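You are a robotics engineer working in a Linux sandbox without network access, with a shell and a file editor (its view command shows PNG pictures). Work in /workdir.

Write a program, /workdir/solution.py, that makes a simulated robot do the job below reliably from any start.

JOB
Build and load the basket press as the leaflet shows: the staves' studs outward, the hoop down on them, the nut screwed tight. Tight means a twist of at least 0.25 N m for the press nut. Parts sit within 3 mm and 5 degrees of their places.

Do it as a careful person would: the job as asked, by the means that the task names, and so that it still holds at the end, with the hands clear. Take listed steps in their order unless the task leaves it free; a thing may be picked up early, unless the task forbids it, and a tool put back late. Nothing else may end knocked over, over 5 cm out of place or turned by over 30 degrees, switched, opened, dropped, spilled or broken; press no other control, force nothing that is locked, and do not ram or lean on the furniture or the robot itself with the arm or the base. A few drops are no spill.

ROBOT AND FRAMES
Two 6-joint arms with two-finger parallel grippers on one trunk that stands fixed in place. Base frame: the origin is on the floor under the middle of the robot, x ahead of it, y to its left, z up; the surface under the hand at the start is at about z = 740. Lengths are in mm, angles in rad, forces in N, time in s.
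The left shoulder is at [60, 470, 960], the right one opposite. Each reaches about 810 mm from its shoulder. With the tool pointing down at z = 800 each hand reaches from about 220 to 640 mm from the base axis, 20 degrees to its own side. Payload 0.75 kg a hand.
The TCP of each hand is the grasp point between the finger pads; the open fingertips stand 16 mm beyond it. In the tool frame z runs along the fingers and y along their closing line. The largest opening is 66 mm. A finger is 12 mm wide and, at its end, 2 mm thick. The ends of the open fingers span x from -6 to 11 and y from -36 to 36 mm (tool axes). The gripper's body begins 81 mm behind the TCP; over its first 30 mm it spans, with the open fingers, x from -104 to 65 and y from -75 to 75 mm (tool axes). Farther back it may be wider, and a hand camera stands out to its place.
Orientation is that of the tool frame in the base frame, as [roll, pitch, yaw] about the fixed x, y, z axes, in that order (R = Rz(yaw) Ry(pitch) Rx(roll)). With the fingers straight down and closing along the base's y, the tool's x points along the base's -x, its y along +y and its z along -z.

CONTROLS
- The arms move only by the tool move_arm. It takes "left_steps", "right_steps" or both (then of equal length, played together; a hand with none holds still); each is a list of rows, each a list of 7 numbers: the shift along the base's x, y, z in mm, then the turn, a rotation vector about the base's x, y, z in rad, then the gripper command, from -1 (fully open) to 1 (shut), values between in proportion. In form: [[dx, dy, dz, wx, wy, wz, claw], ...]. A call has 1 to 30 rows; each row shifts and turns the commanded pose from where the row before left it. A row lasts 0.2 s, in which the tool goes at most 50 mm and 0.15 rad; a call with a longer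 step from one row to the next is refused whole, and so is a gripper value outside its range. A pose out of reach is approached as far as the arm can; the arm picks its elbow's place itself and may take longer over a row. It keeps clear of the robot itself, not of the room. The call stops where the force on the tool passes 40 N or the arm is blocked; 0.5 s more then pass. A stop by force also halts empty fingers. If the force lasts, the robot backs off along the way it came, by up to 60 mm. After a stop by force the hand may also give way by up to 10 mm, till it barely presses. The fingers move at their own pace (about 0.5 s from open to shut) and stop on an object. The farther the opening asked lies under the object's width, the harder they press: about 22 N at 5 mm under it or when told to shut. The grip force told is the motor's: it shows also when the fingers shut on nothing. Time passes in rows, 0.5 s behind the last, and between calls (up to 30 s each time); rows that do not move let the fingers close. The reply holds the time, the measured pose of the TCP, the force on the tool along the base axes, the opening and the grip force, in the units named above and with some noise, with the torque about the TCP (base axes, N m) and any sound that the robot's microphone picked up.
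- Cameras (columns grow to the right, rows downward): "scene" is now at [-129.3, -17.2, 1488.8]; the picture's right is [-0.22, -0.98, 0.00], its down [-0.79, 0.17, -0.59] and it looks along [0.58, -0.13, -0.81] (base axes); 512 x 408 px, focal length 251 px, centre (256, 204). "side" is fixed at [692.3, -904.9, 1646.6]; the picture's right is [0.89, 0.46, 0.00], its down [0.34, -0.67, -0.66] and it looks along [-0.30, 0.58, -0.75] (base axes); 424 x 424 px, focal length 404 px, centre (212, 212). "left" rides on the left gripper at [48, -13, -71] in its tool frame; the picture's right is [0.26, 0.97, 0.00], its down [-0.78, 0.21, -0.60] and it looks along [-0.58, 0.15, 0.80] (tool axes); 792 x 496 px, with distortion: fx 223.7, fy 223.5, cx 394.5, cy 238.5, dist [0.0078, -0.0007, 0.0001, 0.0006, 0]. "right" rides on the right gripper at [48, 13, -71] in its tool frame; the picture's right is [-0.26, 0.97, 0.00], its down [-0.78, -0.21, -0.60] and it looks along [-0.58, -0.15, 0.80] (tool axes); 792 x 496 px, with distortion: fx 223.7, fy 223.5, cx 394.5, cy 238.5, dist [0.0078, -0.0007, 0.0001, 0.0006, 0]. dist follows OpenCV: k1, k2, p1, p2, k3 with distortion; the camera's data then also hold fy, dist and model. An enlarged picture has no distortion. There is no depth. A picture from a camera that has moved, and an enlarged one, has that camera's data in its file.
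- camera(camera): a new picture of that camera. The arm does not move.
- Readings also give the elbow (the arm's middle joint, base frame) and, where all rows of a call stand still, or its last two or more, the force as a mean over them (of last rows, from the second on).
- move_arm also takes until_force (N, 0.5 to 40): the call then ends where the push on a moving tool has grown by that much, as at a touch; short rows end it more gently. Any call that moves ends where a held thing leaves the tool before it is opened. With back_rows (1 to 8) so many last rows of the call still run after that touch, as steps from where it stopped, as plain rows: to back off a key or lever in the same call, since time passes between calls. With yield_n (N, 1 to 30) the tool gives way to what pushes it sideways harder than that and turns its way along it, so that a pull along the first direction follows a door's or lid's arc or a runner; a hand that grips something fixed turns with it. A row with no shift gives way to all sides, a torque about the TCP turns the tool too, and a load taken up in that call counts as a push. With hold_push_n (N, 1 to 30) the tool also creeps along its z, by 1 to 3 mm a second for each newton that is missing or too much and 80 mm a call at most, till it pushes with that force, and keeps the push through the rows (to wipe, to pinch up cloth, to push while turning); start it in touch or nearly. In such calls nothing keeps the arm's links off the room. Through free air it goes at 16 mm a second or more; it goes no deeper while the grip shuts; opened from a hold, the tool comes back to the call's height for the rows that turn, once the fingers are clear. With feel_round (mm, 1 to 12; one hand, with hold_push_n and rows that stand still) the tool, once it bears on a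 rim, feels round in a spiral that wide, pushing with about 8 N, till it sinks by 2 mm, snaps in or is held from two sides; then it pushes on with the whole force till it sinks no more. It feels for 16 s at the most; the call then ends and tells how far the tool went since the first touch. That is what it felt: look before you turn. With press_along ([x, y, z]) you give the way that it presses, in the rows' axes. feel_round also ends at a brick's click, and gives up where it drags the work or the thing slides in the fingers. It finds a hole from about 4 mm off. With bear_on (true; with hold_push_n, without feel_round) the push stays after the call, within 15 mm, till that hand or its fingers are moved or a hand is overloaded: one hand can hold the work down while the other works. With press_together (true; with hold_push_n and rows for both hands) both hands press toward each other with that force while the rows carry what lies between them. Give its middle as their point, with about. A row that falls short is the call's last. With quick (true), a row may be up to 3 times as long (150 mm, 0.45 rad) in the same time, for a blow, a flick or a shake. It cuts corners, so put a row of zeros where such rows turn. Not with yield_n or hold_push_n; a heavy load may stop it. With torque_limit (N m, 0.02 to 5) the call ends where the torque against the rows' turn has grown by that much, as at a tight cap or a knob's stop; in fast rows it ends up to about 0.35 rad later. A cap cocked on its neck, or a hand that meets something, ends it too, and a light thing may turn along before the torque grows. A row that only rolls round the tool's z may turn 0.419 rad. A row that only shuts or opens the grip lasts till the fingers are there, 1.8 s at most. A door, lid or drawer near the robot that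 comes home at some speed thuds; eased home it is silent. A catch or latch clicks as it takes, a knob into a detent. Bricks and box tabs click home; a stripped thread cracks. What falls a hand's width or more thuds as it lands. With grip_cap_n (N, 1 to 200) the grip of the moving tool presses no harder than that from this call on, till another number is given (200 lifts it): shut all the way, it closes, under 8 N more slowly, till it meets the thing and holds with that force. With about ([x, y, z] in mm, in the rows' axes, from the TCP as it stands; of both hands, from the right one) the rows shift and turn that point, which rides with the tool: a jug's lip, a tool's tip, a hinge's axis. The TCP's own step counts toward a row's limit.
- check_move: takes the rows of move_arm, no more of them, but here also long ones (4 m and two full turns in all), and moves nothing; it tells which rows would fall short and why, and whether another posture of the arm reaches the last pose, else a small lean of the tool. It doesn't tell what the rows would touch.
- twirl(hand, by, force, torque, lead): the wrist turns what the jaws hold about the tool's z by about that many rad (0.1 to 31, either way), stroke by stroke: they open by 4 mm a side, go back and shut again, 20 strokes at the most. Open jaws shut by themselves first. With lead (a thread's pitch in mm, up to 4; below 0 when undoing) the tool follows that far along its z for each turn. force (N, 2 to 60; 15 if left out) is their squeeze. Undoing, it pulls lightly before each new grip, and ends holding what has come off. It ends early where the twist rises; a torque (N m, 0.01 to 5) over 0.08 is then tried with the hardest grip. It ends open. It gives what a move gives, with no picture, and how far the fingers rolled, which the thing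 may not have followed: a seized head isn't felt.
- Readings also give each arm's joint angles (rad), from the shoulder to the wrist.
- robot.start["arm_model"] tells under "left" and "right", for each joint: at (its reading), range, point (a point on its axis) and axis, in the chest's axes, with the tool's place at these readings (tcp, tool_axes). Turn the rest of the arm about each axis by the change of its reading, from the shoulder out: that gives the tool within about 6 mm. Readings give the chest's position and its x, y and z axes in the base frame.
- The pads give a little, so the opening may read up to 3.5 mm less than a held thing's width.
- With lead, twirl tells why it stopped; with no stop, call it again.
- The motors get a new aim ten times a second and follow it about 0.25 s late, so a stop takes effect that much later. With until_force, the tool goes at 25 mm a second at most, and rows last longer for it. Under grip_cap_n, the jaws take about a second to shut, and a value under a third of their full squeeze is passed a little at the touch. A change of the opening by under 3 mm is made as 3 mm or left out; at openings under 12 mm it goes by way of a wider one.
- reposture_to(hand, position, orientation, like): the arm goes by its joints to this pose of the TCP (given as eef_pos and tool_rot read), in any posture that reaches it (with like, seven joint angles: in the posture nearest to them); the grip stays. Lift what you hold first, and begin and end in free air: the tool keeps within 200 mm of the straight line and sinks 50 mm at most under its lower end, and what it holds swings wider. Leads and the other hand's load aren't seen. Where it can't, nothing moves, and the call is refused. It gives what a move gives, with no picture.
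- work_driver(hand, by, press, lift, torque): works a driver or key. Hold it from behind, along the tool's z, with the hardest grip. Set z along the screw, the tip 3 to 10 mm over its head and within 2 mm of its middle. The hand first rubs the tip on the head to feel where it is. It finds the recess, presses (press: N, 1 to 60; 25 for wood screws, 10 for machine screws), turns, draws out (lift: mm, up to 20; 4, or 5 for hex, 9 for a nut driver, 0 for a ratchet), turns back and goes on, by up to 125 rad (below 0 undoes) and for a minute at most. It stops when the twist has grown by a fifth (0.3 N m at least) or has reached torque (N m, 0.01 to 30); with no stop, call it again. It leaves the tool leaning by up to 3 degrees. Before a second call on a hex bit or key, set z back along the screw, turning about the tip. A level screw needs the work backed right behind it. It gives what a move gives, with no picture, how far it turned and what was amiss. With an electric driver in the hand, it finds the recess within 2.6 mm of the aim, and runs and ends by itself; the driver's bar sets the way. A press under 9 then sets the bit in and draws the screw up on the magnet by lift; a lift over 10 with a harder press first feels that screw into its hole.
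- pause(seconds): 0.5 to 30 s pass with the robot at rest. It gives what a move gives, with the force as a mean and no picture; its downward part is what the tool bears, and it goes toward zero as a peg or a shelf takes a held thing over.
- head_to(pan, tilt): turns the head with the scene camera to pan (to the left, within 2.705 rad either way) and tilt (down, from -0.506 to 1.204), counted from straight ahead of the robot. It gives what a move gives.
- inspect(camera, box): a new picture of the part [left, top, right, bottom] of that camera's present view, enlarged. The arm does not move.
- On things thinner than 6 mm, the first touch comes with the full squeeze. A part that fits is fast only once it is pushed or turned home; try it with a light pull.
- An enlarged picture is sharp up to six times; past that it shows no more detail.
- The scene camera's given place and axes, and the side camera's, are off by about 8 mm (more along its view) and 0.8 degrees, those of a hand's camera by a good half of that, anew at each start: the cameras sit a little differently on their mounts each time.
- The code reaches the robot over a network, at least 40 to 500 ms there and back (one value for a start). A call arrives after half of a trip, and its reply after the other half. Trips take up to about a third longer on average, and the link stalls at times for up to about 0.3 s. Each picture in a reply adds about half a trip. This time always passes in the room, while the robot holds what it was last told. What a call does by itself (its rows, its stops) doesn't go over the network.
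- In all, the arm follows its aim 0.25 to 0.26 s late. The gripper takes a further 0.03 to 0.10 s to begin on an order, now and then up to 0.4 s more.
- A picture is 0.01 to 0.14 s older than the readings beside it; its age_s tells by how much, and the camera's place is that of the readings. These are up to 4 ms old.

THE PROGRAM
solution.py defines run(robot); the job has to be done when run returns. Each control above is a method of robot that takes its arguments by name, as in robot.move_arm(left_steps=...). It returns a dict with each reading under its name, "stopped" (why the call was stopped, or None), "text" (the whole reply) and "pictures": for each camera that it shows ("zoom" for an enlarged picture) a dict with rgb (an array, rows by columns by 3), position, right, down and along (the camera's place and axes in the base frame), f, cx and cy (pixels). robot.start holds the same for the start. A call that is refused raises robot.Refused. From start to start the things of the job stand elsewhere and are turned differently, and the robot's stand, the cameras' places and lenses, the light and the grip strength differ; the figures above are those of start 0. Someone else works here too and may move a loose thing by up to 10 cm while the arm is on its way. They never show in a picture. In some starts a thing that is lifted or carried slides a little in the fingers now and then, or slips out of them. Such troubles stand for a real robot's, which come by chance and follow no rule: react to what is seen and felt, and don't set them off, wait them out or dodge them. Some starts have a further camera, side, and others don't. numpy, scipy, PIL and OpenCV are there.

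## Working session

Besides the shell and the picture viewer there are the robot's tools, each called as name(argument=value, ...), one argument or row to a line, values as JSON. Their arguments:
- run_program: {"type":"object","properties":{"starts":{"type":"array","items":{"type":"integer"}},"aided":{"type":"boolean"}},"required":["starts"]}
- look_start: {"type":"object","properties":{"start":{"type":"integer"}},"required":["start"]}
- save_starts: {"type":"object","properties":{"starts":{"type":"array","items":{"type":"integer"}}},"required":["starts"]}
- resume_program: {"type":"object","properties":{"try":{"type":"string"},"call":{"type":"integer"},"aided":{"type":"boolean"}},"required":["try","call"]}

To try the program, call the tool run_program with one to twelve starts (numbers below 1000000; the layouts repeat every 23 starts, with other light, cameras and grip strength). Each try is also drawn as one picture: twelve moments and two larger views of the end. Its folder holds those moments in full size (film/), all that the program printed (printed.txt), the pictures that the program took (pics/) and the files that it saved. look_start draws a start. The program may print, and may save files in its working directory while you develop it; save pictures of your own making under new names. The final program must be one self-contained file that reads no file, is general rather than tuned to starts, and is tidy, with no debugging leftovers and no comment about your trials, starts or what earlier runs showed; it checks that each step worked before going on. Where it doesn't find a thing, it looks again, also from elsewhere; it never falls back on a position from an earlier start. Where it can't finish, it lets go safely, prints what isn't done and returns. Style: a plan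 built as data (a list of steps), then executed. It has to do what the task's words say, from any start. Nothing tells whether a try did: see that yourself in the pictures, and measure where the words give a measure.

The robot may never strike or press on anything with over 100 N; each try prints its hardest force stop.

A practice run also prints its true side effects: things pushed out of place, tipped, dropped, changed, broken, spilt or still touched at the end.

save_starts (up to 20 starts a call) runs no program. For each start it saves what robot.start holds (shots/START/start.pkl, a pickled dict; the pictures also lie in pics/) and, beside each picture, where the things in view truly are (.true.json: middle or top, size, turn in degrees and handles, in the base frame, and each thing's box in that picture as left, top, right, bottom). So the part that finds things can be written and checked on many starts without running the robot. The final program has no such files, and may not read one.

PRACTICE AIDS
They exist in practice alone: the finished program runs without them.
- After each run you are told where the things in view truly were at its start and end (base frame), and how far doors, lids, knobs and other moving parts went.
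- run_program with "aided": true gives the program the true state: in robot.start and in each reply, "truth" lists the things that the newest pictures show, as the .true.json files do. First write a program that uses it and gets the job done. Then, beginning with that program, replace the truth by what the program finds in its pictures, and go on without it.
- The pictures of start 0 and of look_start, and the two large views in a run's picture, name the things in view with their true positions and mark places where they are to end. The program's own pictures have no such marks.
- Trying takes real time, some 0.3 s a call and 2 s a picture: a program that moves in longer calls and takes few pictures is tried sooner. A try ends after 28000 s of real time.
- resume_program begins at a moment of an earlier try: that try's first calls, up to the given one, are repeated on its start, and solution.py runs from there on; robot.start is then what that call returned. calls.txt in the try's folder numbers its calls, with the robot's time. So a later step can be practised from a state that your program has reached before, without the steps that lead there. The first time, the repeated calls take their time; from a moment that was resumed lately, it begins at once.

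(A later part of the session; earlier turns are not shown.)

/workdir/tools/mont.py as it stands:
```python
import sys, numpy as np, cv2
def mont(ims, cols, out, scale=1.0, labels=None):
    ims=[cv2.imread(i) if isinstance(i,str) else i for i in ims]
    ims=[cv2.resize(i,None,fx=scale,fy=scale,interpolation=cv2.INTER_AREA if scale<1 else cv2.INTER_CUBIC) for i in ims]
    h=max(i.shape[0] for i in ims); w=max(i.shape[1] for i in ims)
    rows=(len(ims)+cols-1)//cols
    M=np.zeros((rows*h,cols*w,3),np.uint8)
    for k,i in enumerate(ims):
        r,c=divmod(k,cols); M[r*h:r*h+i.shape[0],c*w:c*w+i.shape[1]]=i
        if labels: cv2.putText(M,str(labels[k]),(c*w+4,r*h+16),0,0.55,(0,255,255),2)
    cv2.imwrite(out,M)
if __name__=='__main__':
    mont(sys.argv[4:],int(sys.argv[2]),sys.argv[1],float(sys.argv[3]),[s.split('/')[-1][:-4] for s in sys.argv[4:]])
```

View /workdir/v/a.png

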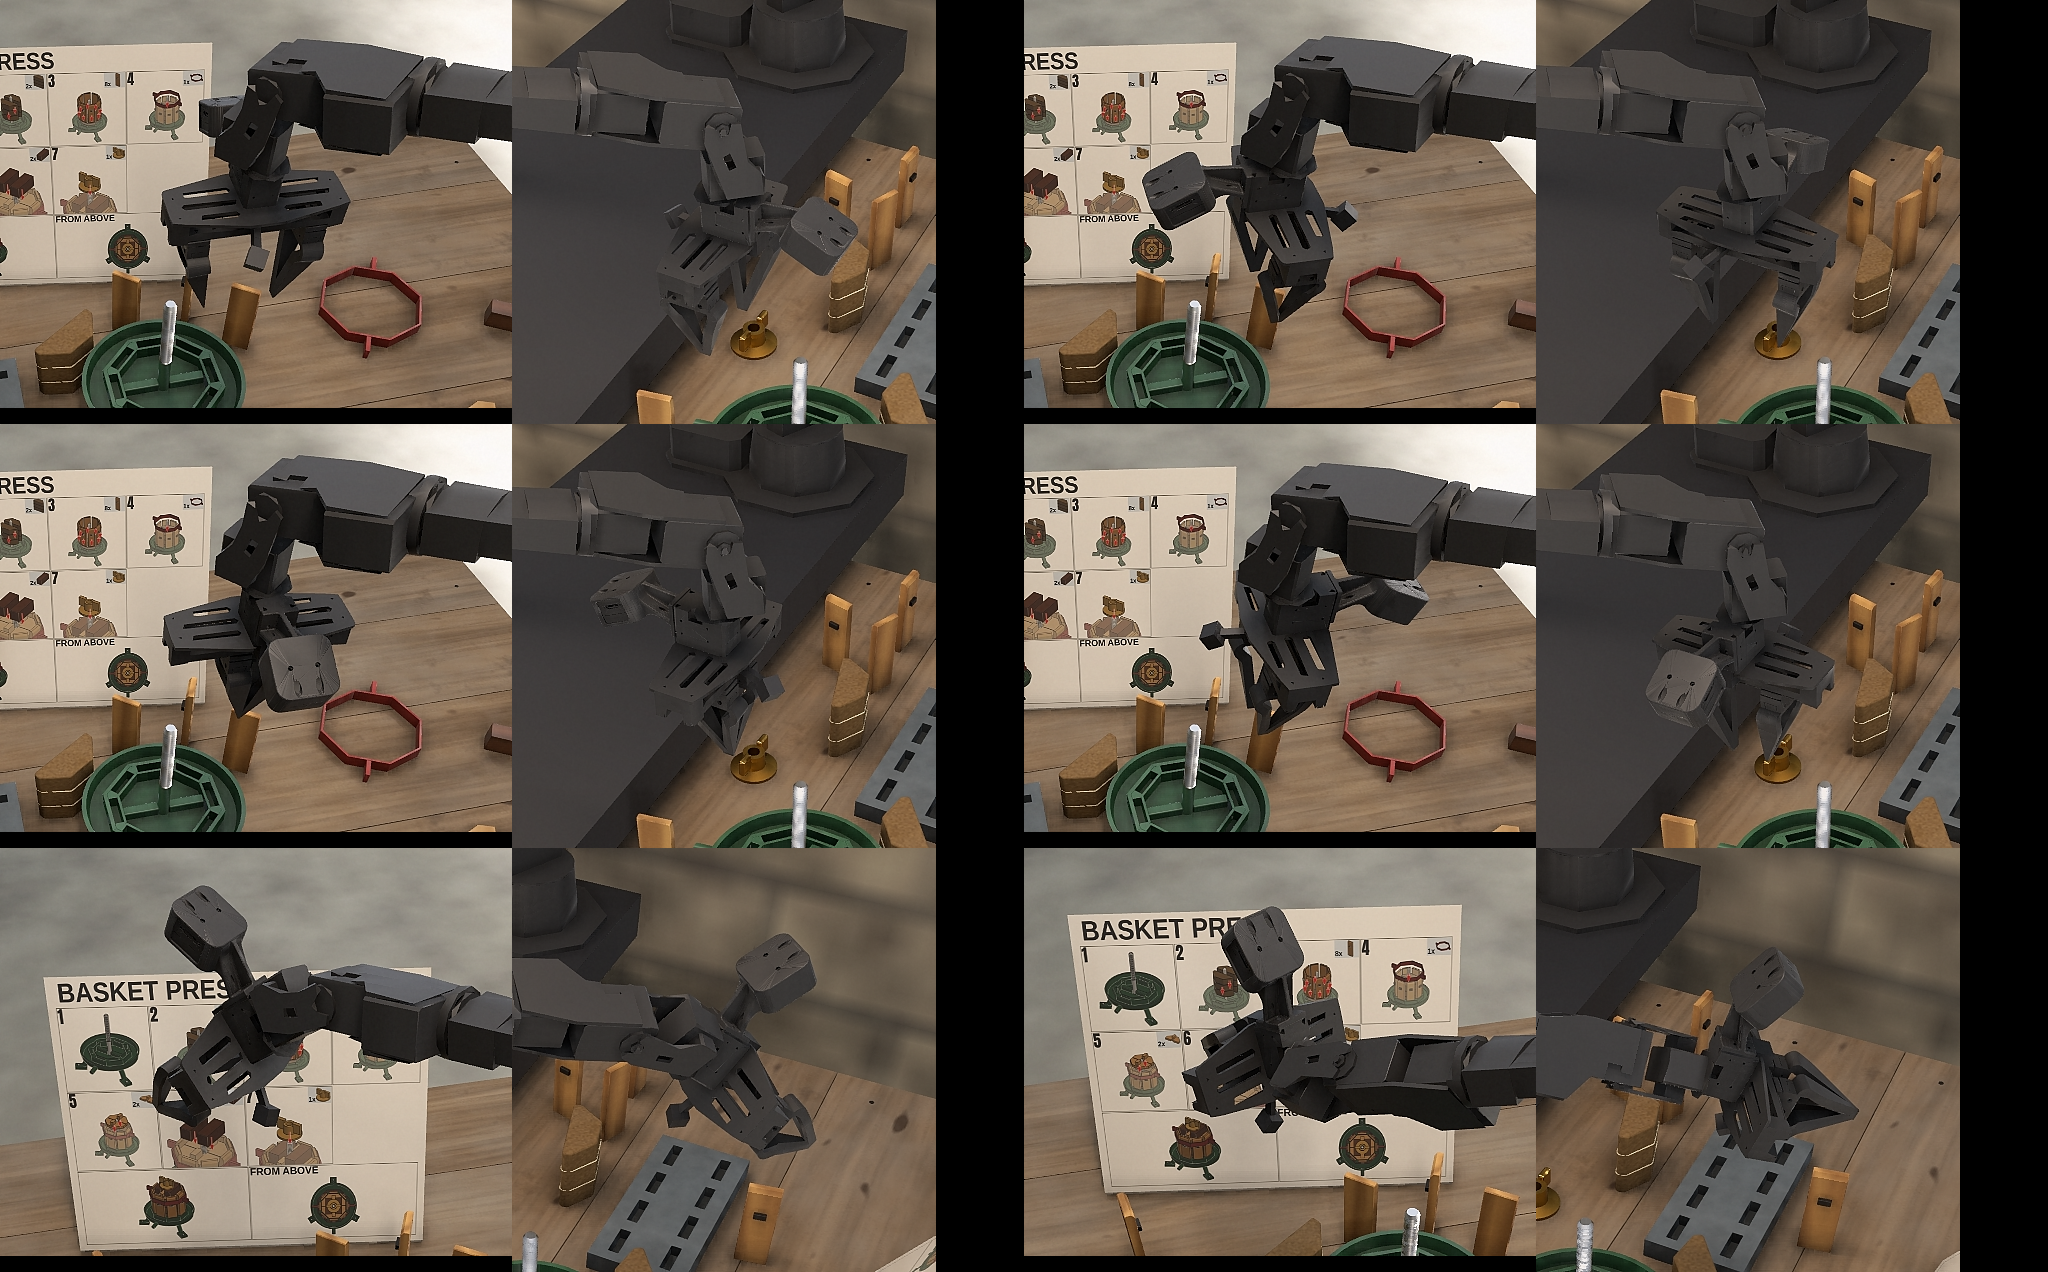

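View /workdir/v/b.png

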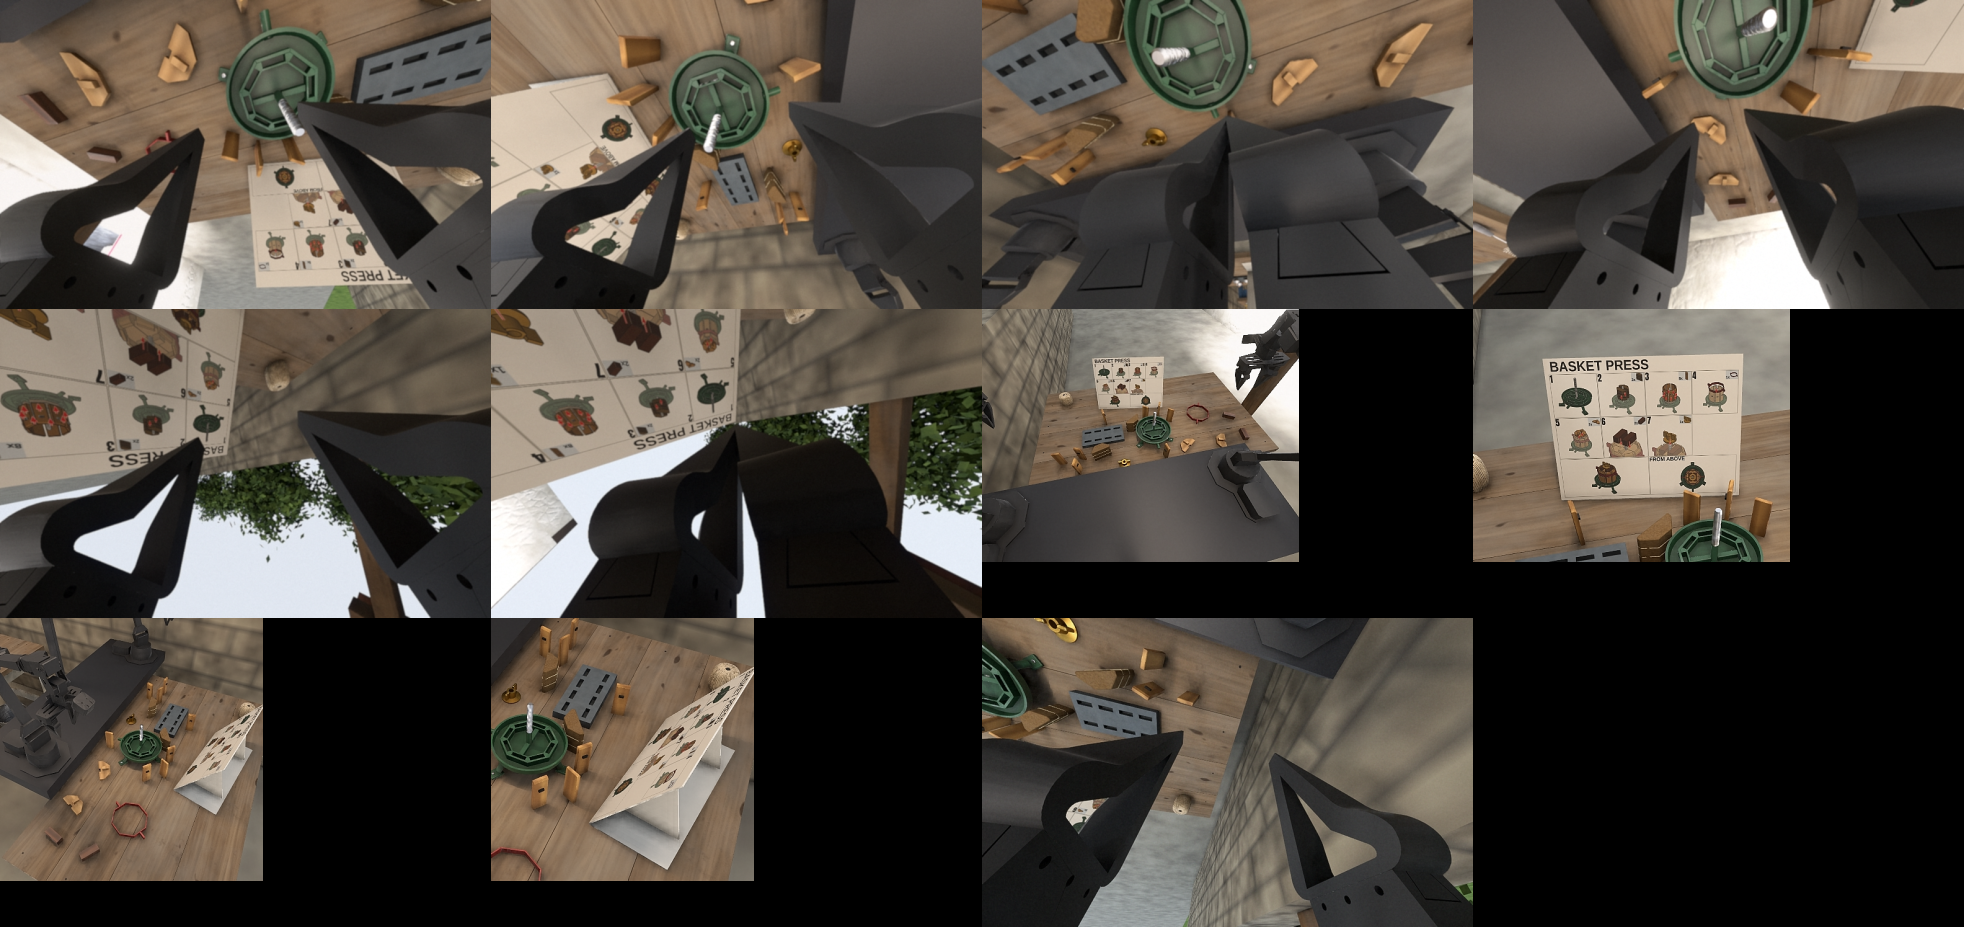

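```bash
cd /workdir && ls -la . dev tools runs && cat dev/kin.py
```

```text
.:
total 44
drwxr-xr-x  9 agent agent 4096 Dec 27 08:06 .
drwxr-xr-x 22 root  root  4096 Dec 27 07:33 ..
drwxr-xr-x  3 agent agent 4096 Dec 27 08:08 dev
drwxr-xr-x  2 agent agent 4096 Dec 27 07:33 pics
drwxr-xr-x  9 agent agent 4096 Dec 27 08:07 runs
drwxr-xr-x 25 agent agent 4096 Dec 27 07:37 shots
-rw-r--r--  1 agent agent 2801 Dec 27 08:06 solution.py
drwxr-xr-x  3 agent agent 4096 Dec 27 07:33 start0
drwxr-xr-x  2 agent agent 4096 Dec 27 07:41 tools
drwxr-xr-x  2 agent agent 4096 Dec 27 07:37 v

dev:
total 112
drwxr-xr-x 3 agent agent  4096 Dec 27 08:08 .
drwxr-xr-x 9 agent agent  4096 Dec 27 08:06 ..
drwxr-xr-x 2 agent agent  4096 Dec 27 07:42 __pycache__
-rw-r--r-- 1 agent agent  7682 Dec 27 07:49 b1.pkl
-rw-r--r-- 1 agent agent 16725 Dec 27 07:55 b2.pkl
-rw-r--r-- 1 agent agent  2849 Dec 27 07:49 bundle.py
-rw-r--r-- 1 agent agent 11462 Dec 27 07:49 cams0.pkl
-rw-r--r-- 1 agent agent   743 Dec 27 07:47 draw.py
-rw-r--r-- 1 agent agent  1269 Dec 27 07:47 g0.py
-rw-r--r-- 1 agent agent  1084 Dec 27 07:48 g1.py
-rw-r--r-- 1 agent agent   944 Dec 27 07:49 g2.py
-rw-r--r-- 1 agent agent  1018 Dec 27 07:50 g3.py
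-rw-r--r-- 1 agent agent  1070 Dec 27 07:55 g4.py
-rw-r--r-- 1 agent agent  1962 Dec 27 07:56 g5.py
-rw-r--r-- 1 agent agent   487 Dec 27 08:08 g6.py
-rw-r--r-- 1 agent agent 14227 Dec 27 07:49 geo.py
-rw-r--r-- 1 agent agent  1342 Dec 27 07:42 kin.py
-rw-r--r-- 1 agent agent  3044 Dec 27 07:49 par.py

runs:
total 36
drwxr-xr-x 9 agent agent 4096 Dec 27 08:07 .
drwxr-xr-x 9 agent agent 4096 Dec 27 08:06 ..
drwxr-xr-x 4 agent agent 4096 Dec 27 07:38 003_start0
drwxr-xr-x 4 agent agent 4096 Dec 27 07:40 004_start0
drwxr-xr-x 3 agent agent 4096 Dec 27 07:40 005_start8
drwxr-xr-x 4 agent agent 4096 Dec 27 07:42 006_start0
drwxr-xr-x 4 agent agent 4096 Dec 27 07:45 007_start0
drwxr-xr-x 4 agent agent 4096 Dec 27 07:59 008_start0
drwxr-xr-x 4 agent agent 4096 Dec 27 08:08 009_start0

tools:
total 20
drwxr-xr-x 2 agent agent 4096 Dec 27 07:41 .
drwxr-xr-x 9 agent agent 4096 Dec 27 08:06 ..
-rw-r--r-- 1 agent agent  760 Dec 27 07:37 mont.py
-rw-r--r-- 1 agent agent 1066 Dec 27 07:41 reach0.py
-rw-r--r-- 1 agent agent  861 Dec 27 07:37 truth.py
import numpy as np
from scipy.spatial.transform import Rotation as Rot
def rx(a): c,s=np.cos(a),np.sin(a); return np.array([[1,0,0],[0,c,-s],[0,s,c]])
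def ry(a): c,s=np.cos(a),np.sin(a); return np.array([[c,0,s],[0,1,0],[-s,0,c]])
def rz(a): c,s=np.cos(a),np.sin(a); return np.array([[c,-s,0],[s,c,0],[0,0,1]])
SIDE={'right':1,'left':-1}
def T(R=np.eye(3),p=(0,0,0)):
    M=np.eye(4); M[:3,:3]=R; M[:3,3]=p; return M
def fk(hand,q):
    s=SIDE[hand]; q1,q2,q3,q4,q5,q6=q
    A=rz(s*q1)@ry(q2); B=A@ry(q3)
    R=B@rz(s*q4)@ry(q5)@rz(s*q6)
    return T(R,np.array([60,-470*s,960])+A@[59.55,0,300]+B@[0,0,300]+R@[0,0,199.8])
def ik(hand,M):
    s=SIDE[hand]; w=M[:3,3]-199.8*M[:3,2]-[60,-470*s,960]
    q1=np.arctan2(w[1],w[0]); r=np.hypot(w[0],w[1]); d=np.hypot(r,w[2]); a=np.hypot(59.55,300); o=np.arctan2(59.55,300)
    c=(d*d-a*a-300**2)/(2*a*300)
    if abs(c)>1: return None
    e=np.arccos(c); q2=np.arctan2(r,w[2])-np.arctan2(300*np.sin(e),a+300*np.cos(e))-o; q3=e+o
    W=(rz(q1)@ry(q2+q3)).T@M[:3,:3]
    q5=np.arccos(np.clip(W[2,2],-1,1)); q4=np.arctan2(W[1,2],W[0,2]); q6=np.arctan2(W[2,1],-W[2,0])
    return np.array([s*q1,q2,q3,s*q4,q5,s*q6])
DOWN=np.diag([-1.,1,-1])
def read(r,h): return T(Rot.from_euler('xyz',r[h+'_tool_rot']).as_matrix(),r[h+'_eef_pos'])
def joints(r,h): return np.array(r[h+'_joint angles'])[[0,1,3,4,5,6]]
```

```bash
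cd /workdir && cat dev/geo.py && cat dev/par.py && cat dev/draw.py
```

```text
import cv2
import numpy as np
from scipy.spatial import ConvexHull
from scipy.spatial.transform import Rotation

cv2.setNumThreads(1)


# ---------------------------------------------------------------- poses

def pose(rot=np.eye(3), at=(0, 0, 0)):
    m = np.eye(4)
    m[:3, :3], m[:3, 3] = rot, at
    return m


def shift(x=0.0, y=0.0, z=0.0):
    return pose(at=(x, y, z))


def turn(axis, angle):
    i, j = {"x": (1, 2), "y": (2, 0), "z": (0, 1)}[axis]
    m = np.eye(4)
    m[i, i] = m[j, j] = np.cos(angle)
    m[j, i], m[i, j] = np.sin(angle), -np.sin(angle)
    return m


def inv(m):
    return pose(m[:3, :3].T, -m[:3, :3].T @ m[:3, 3])


def carry(m, points):
    return np.asarray(points, float) @ m[:3, :3].T + m[:3, 3]


def twist(six):
    """The pose that shifts by the first three numbers and turns by the last three."""
    return pose(Rotation.from_rotvec(six[3:]).as_matrix(), six[:3])


def untwist(m):
    return np.r_[m[:3, 3], Rotation.from_matrix(m[:3, :3]).as_rotvec()]


def unit(v):
    return v / np.maximum(np.linalg.norm(v, axis=-1, keepdims=True), 1e-9)


# ---------------------------------------------------------------- solid models

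def prism(outline, z0, z1):
    return np.array([(x, y, z) for x, y in outline for z in (z0, z1)], float)


def cuboid(x0, x1, y0, y1, z0, z1):
    return prism([(x0, y0), (x1, y0), (x1, y1), (x0, y1)], z0, z1)


def circle(radius, sides=24):
    a = (np.arange(sides) + 0.5) * 2 * np.pi / sides
    return radius * np.c_[np.cos(a), np.sin(a)]


def around(solid, count):
    return [carry(turn("z", 2 * np.pi * k / count), solid) for k in range(count)]


def wall(inner, outer, z0, z1, sides):
    """A many-sided ring between two apothems."""
    t = np.tan(np.pi / sides)
    return around(prism([(r, s * r * t) for r in (inner, outer) for s in (-1, 1)], z0, z1), sides)


class Shape:
    """A union of convex solids, with points along the edges that a camera can see."""

    def __init__(self, solids, step=2.5, plain=()):
        planes, rows = [], []
        self.solids = list(solids) + list(plain)
        for number, solid in enumerate(self.solids):
            hull = ConvexHull(solid)
            planes.append(np.unique(hull.equations.round(6), axis=0))
            for i, k in np.ndindex(hull.neighbors.shape if number < len(solids) else (0, 0)):
                j = hull.neighbors[i, k]
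                n1, n2 = hull.equations[[i, j], :3]
                if j > i and n1 @ n2 < 0.9999:
                    a, b = solid[np.delete(hull.simplices[i], k)]
                    count = max(1, round(np.linalg.norm(b - a) / step))
                    rows += [(a + (b - a) * (s + 0.5) / count, unit(b - a), n1, n2)
                             for s in range(count)]
        self.planes = np.vstack(planes)
        self.first = np.cumsum([0] + [len(p) for p in planes[:-1]])
        self.corners = np.vstack(self.solids)
        self.middle = (self.corners.min(0) + self.corners.max(0)) / 2
        self.radius = np.linalg.norm(self.corners - self.middle, axis=1).max()
        points, along, n1, n2 = np.array(rows).reshape(-1, 4, 3).transpose(1, 0, 2)
        filled = np.mean([self.distance(points + 0.3 * (np.cos(a) * n1 + np.sin(a) * np.cross(along, n1))) < 0
                          for a in (np.arange(72) + 0.5) * np.pi / 36], axis=0)
        self.crease = np.abs(filled - 0.5) > 0.06
        keep = (filled < 0.9) & (self.crease | ((filled < 0.49) & ((n1 * n2).sum(1) > 0.8)))
        self.points, self.along, self.n1, self.n2, self.crease = (
            a[keep] for a in (points, along, n1, n2, self.crease))

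    def distance(self, points):
        """A lower bound of each point's distance from the shape, negative inside."""
        heights = self.planes[:, :3] @ points.T + self.planes[:, 3:]
        return np.maximum.reduceat(heights, self.first).min(0) if len(points) else np.zeros(0)

    def hides(self, eye, points, grow=-0.15):
        """Which of the points the shape, grown by some mm, hides from the eye."""
        rays = points - eye
        reach = np.linalg.norm(rays, axis=1)
        near = np.linalg.norm(np.cross(rays, self.middle - eye), axis=1) < (self.radius + 5) * reach
        hidden = np.zeros(len(points), bool)
        if near.any():
            height = (self.planes[:, :3] @ eye + self.planes[:, 3] - grow)[:, None]
            slope = self.planes[:, :3] @ rays[near].T + 1e-12
            cut = -height / slope
            enter = np.maximum.reduceat(np.where(slope < 0, cut, 0), self.first)
            leave = np.minimum.reduceat(np.where(slope > 0, cut, 1), self.first)
            hidden[near] = (enter < np.minimum(leave, 1)).any(0)
        return hidden

    def edges(self, eye):
        """The numbers of the edge points in sight, and which of them lie on the outline."""
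        rays = eye - self.points
        outline = (self.n1 * rays).sum(1) * (self.n2 * rays).sum(1) < 0
        index = np.flatnonzero(self.crease | outline)
        index = index[~self.hides(eye, self.points[index])]
        return index, outline[index]


# ---------------------------------------------------------------- pictures

class View:
    """A picture with its pinhole camera; colours are kept as log brightness and two log tints."""

    def __init__(self, rgb, f, centre, camera):
        self.rgb, self.f, self.centre, self.camera = rgb, f, np.array(centre, float), camera
        r, g, b = np.log(rgb.astype(np.float32) + 14).transpose(2, 0, 1)
        self.colour = np.dstack([(r + g + b) / 3, r - b, 2 * g - r - b])
        self.size = np.array(rgb.shape[1::-1])

    @classmethod
    def of(cls, picture):
        u, _, vt = np.linalg.svd(np.array([picture[k] for k in ("right", "down", "along")]).T)
        return cls(picture["rgb"], picture["f"], (picture["cx"] - 0.5, picture["cy"] - 0.5),
                   pose(u @ vt, picture["position"]))

    def reduced(self, times):
        rgb = cv2.resize(self.rgb, None, fx=1 / times, fy=1 / times, interpolation=cv2.INTER_AREA)
        return View(rgb, self.f / times, (self.centre + 0.5) / times - 0.5, self.camera)

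    def pixels(self, points):
        """The pixels of points that are given in the camera's frame."""
        return self.f * points[..., :2] / np.maximum(points[..., 2:], 1) + self.centre

    def shows(self, pixels, margin=3):
        return ((pixels > margin) & (pixels < self.size - 1 - margin)).all(-1)


def sample(image, pixels):
    pixels = np.asarray(pixels, np.float32)
    return cv2.remap(image, pixels[..., 0], pixels[..., 1], cv2.INTER_LINEAR, borderMode=cv2.BORDER_REPLICATE)


def sight(view, shape, where, screens=(), most=500):
    """The edge points of a shape that a view shows: numbers, pixels, and normals in the picture."""
    eye = view.camera[:3, 3]
    index, _ = shape.edges(carry(inv(where), eye))
    local = inv(view.camera) @ where
    points = carry(local, shape.points[index])
    index = index[view.shows(view.pixels(points)) & (points[:, 2] > 10)]
    for other, place, grow in screens:
        index = index[~other.hides(carry(inv(place), eye), carry(inv(place) @ where, shape.points[index]), grow)]
    points = carry(local, shape.points[index])
    pixels = view.pixels(points)
    along = view.pixels(points + 0.1 * shape.along[index] @ local[:3, :3].T) - pixels
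    weight = np.minimum(1, np.linalg.norm(along, axis=1) * points[:, 2] / (0.06 * view.f))
    keep = np.flatnonzero(np.random.default_rng(0).random(len(index)) < weight * most / max(weight.sum(), 1))
    return index[keep], pixels[keep], unit(along[keep])[:, ::-1] * (1, -1)


def crossings(view, pixels, normals, span):
    """The edges that cross each normal: their offsets (px) and strengths (0 to 1), strongest first."""
    steps = np.arange(-span - 4, span + 5)[None, :, None]
    along = normals[:, None, ::-1] * (1, -1)
    lines = pixels[:, None] + steps * normals[:, None]
    left, middle, right = (sum(sample(view.colour, lines + (side + k) * along) for k in (-1, 0, 1)) / 3
                           for side in (-3, 0, 3))
    kernel = np.array([[-0.1, -0.45, -0.75, 0, 0.75, 0.45, 0.1]], np.float32) / 1.3
    across = np.linalg.norm(cv2.filter2D((left + middle + right) / 3, -1, kernel), axis=2)
    askew = np.linalg.norm(cv2.blur(left - right, (3, 1)), axis=2)
    a, b, c = across[:, 3:-5], across[:, 4:-4], across[:, 5:-3]
    clean = np.maximum(b - 0.6 * askew[:, 4:-4], 0)
    strength = np.where((b > a) & (b >= c), clean ** 2 / (clean ** 2 + 0.09 ** 2), 0)
    offset = np.arange(-span, span + 1) + np.clip(0.5 * (c - a) / np.maximum(2 * b - a - c, 1e-6), -0.5, 0.5)
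    best = np.argsort(-strength, axis=1)[:, :2 + span // 3]
    return np.take_along_axis(offset, best, 1), np.take_along_axis(strength, best, 1)


def levers(view, frame, points, normals):
    """How far points (base frame) move along their picture normals for a small twist of the frame."""
    p = carry(inv(view.camera), points)
    pull = np.c_[normals, -(normals * p[:, :2]).sum(1) / p[:, 2]] * view.f / p[:, 2:]
    pull = pull @ view.camera[:3, :3].T @ frame[:3, :3]
    return np.c_[pull, np.cross(carry(inv(frame), points), pull)]


def consensus(lever, offset, strength, mean, spread, starts, width):
    """The twist, in units of its spread, that lays most edge points on picture edges."""
    lever = lever * spread
    rng = np.random.default_rng(1)
    information = lever.T @ lever / len(lever)
    values, axes = np.linalg.eigh(information)
    size = np.minimum(1.0, 0.4 * np.abs(offset).max() / np.sqrt(np.maximum(values, 1e-9)))
    z = (rng.normal(size=(starts, len(spread))) * size * rng.uniform(0.3, 1, (starts, 1))) @ axes.T
    z[0] = 0
    trust = min(1.0, 80 / len(lever))
    for sigma in np.geomspace(width, 1.0, 7):
        miss = offset - (z @ lever.T)[..., None]
        weight = strength * np.exp(-0.5 * (miss / sigma) ** 2)
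        weight /= 0.25 + weight.sum(2, keepdims=True)
        w = weight.sum(2) * trust / sigma ** 2
        normal = (lever.T * w[:, None]) @ lever + np.eye(len(spread))
        z = np.linalg.solve(normal, ((weight * offset).sum(2) * trust / sigma ** 2 @ lever + mean)[..., None])[..., 0]
    miss = offset - (z @ lever.T)[..., None]
    hits = (strength * np.exp(-0.5 * (miss / 1.3) ** 2)).max(2)
    best = np.argmax(hits.sum(1) * trust - 0.25 * ((z - mean) ** 2).sum(1))
    return z[best], hits[best], np.linalg.inv(normal[best])


def outlines(view, bodies, screens, most):
    """The visible edge points of all bodies (shape, pose): base frame, pixels, normals, body numbers."""
    parts = []
    for k, (shape, where) in enumerate(bodies):
        others = [(s, w, 0.0) for j, (s, w) in enumerate(bodies) if j != k]
        index, pixels, normals = sight(view, shape, where, others + list(screens), most)
        parts.append((carry(where, shape.points[index]), pixels, normals, np.full(len(index), k)))
    return [np.concatenate(column) for column in zip(*parts)]


def align(view, bodies, frame, spread, screens=(), spans=(12, 5), starts=60, start=np.eye(4)):
    """Move bodies as one, about a frame and within a spread, till their edges lie on the picture's.

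    Gives the motion (base frame), the share of edge points that found an edge, and their number."""
    spread = np.array(spread, float)
    total = untwist(inv(frame) @ start @ frame)
    for span in spans:
        motion = frame @ twist(total) @ inv(frame)
        points, pixels, normals, _ = outlines(view, [(s, motion @ w) for s, w in bodies], screens, 250)
        if len(points) < 12:
            return motion, 0.0, len(points)
        offset, strength = crossings(view, pixels, normals, span)
        lever = levers(view, motion @ frame, points, normals)
        step, hits, _ = consensus(lever, offset, strength, -total / spread, spread, starts, span / 3)
        total = untwist(twist(total) @ twist(step * spread))
        starts = max(6, starts // 4)
    return frame @ twist(total) @ inv(frame), hits.mean(), len(points)


def edge_maps(view, blur):
    """For eight directions, how clearly an edge crosses each pixel."""
    smooth = cv2.GaussianBlur(view.colour, (0, 0), 0.8)
    gx, gy = (cv2.Sobel(smooth, -1, *d, scale=0.25) for d in ((1, 0), (0, 1)))
    xx, xy, yy = (cv2.GaussianBlur((a * b).sum(2), (0, 0), 0.8) for a, b in ((gx, gx), (gx, gy), (gy, gy)))
    power = np.hypot(xx - yy, 2 * xy) + 1e-9
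    level = power / (power + 0.08 ** 2)
    maps = []
    for a in np.arange(8) * np.pi / 4:
        agree = ((xx - yy) * np.float32(np.cos(a)) + 2 * xy * np.float32(np.sin(a))) / power
        crest = level * np.maximum(agree, 0) ** 2
        maps.append(cv2.GaussianBlur(crest - 0.7 * cv2.blur(crest, (15, 15)), (0, 0), blur))
    return np.array(maps)


def direction(normals):
    return np.round(np.arctan2(normals[..., 1], normals[..., 0]) * 8 / np.pi).astype(int) % 8


def hunt(view, bodies, frame, spread, screens=(), tries=4):
    """Like align, for bodies that may lie far from where they are expected in the picture."""
    spread = np.array(spread, float)
    depth = carry(inv(view.camera), frame[:3, 3])[2]
    small = view.reduced(max(1, round(view.f / depth / 1.3)))
    _, pixels, normals, _ = outlines(small, bodies, screens, 250)
    if len(pixels) < 12:
        return np.eye(4), 0.0, len(pixels)
    reach = int(min(120, 3 * spread[:3].max() * small.f / depth + 4))
    maps = np.pad(edge_maps(small, 1.2), ((0, 0), (reach, reach), (reach, reach)))
    score = sum(maps[k, v:v + 2 * reach + 1, u:u + 2 * reach + 1]
                for (u, v), k in zip(pixels.round().astype(int), direction(normals)))
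    peaks = np.argwhere(score >= cv2.dilate(score, np.ones((7, 7))))
    peaks = peaks[np.argsort(-score[tuple(peaks.T)])[:tries]]
    results = []
    for v, u in peaks - reach:
        ray = view.camera[:3, :3].T @ (frame[:3, 3] - view.camera[:3, 3])
        moved = ray + np.array([u, v, 0]) * depth / small.f
        start = shift(*view.camera[:3, :3] @ (unit(moved) * np.linalg.norm(ray) - ray))
        results.append(align(small, bodies, frame, spread, screens, (8, 4), 60, start))
    start = max(results, key=lambda result: result[1] * min(1, result[2] / len(pixels)))[0]
    return align(view, bodies, frame, spread, screens, (8, 4), 30, start)
from geo import *
PAR=dict(
press=dict(floor=54.,ring=14.,a0=48.,a1=51.,a2=63.,a3=67.,sl=19.,ri=91.,ro=95.,rim=16.,under=-6.,ribw=6.,ribh=9.,post=7.,thr=44.,rt=7.5,top=137.,cham=2.,bolt=108.,f0=82.,f1=122.,fw=12.,fh=7.),
stave=dict(w=18.,t=5.,h=104.,co=3.,ho=6.,ci=1.,hi=3.,cb=.5,hb=3.,sw=8.,s0=68.,s1=74.,sd=5.),
parcel=dict(a=46.,y0=-18.5,y1=18.5,d=46.,h=80.,r=2.,s0=26.,s1=54.),
board=dict(a=50.5,y0=-25.,y1=25.,d=50.5,t=10.,nw=8.,nd=8.,cw=6.,c0=-10.,c1=20.,h=27.),
block=dict(w=13.,l=34.,h=26.),
hoop=dict(i=63.,o=66.,h=16.,lw=3.,ll=92.,l0=0.,l1=16.),
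nut=dict(fr=26.5,fh=4.,hr=13.,hh=24.,br=7.5,ww=3.,w0=12.,w1=30.,z0=10.,z1=32.),
rack=dict(l=110.,w=55.,h=20.,px=52.,py=28.,sl=19.,sw=6.))
def mk(name,p=None):
    p=type('P',(),p or PAR[name])
    if name=='press':
        t=np.tan(np.pi/8); z=p.floor
        wedge=prism([(p.a1,p.sl),(p.a2,p.sl),(p.a2,p.a2*t),(p.a1,p.a1*t)],z,z+p.ring)
        wedge=np.vstack([wedge,carry(turn('z',np.pi/4),wedge*[1,-1,1])])
        S=wall(p.a0,p.a1,z,z+p.ring,8)+wall(p.a2,p.a3,z,z+p.ring,8)+around(wedge,8)+wall(p.ri,p.ro,z,z+p.rim,40)
        S+=[prism(circle(p.ro/np.cos(np.pi/40),40),z+p.under,z),cuboid(-p.ribw,p.ribw,-p.a0,p.a0,z,z+p.ribh),prism(circle(p.post),z,z+p.thr),
            np.vstack([prism(circle(p.rt),z+p.thr,z+p.top-p.cham),prism(circle(p.rt-p.cham),z+p.top,z+p.top)[::2]])]
        S+=around(cuboid(p.f0,p.f1,-p.fw,p.fw,0,p.fh),3)
        return Shape(S,3)
    if name=='stave':
        prof=[(-p.t+p.cb,0),(p.t-p.cb,0),(p.t,p.hb),(p.t,p.h-p.ho),(p.t-p.co,p.h),(-p.t+p.ci,p.h),(-p.t,p.h-p.hi),(-p.t,p.hb)]
        return Shape([np.array([(x,y,z) for y,z in prof for x in(-p.w,p.w)]),cuboid(-p.sw,p.sw,p.t,p.t+p.sd,p.s0,p.s1)],2)
    if name=='parcel':
        o=27.5; k=p.d*2**.5
        return Shape([prism([(s*x,y) for s in(-1,1) for x,y in[(p.a,p.y0),(p.a,k-p.a-o),(k-p.y1-o,p.y1)]],0,p.h)])
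    if name=='board':
        o=25.5; k=p.d*2**.5
        half=[(p.nw,p.y0),(p.a,p.y0),(p.a,k-p.a-o),(k-p.y1-o,p.y1),(p.nw,p.y1)]
        return Shape([prism(half,0,p.t),prism(half,0,p.t)*[-1,1,1],cuboid(-p.nw,p.nw,p.y0+p.nd,p.y1,0,p.t),cuboid(-p.cw,p.cw,p.c0,p.c1,p.t,p.h)],2)
    if name=='block': return Shape([cuboid(-p.w,p.w,-p.l,p.l,0,p.h)],2)
    if name=='hoop': return Shape(wall(p.i,p.o,0,p.h,8)+around(cuboid(p.o,p.ll,-p.lw,p.lw,p.l0,p.l1),2),3)
    if name=='nut': return Shape([prism(circle(p.fr,32),0,p.fh)]+[prism(circle(p.hr/np.cos(np.pi/24)),p.fh,p.hh-2)]+wall(p.br,p.hr,p.hh-2,p.hh,24)+around(cuboid(p.w0,p.w1,-p.ww,p.ww,p.z0,p.z1),2),2)
    if name=='rack':
        ys=[-p.w,-p.py-p.sw,-p.py+p.sw,p.py-p.sw,p.py+p.sw,p.w]
        xs=[-p.l]+[k*p.px+s*p.sl for k in(-1.5,-.5,.5,1.5) for s in(-1,1)]+[p.l]
        return Shape([cuboid(-p.l,p.l,ys[i],ys[i+1],0,p.h) for i in(0,2,4)]+[cuboid(xs[j],xs[j+1],ys[i],ys[i+1],0,p.h) for i in(1,3) for j in range(0,10,2)],3)
def from_truth(t):
    n=t['name'].split()[1]; x,y,z=t['centre']
    W=shift(x,y,t['foot_top_z'][0])@turn('z',np.radians(t['yaw']))
    if n=='stave': W=W@turn('z',np.pi)@shift(0,-2.5,0)
    return n,W
import sys; sys.path[:0]=['/workdir/dev','/workdir/tools']
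from geo import *
from mont import mont
def draw(view,bodies,img=None,col=(0,255,255),up=1,screens=(),gain=True):
    if img is None:
        img=view.rgb[...,::-1]
        if gain: img=np.clip(img*(125./max(40,np.median(img[...,2]))),0,255).astype(np.uint8) if np.median(img[...,2])<100 else img
        img=cv2.resize(np.ascontiguousarray(img),None,fx=up,fy=up,interpolation=cv2.INTER_CUBIC)
    for k,(sh,W) in enumerate(bodies):
        sc=[(s,w,0) for j,(s,w) in enumerate(bodies) if j!=k]+list(screens)
        i,px,n=sight(view,sh,W,sc,5000)
        for p in px:
            cv2.circle(img,tuple((((p+.5)*up-.5)*16).round().astype(int)),14,col,-1,cv2.LINE_AA,4)
    return img
```

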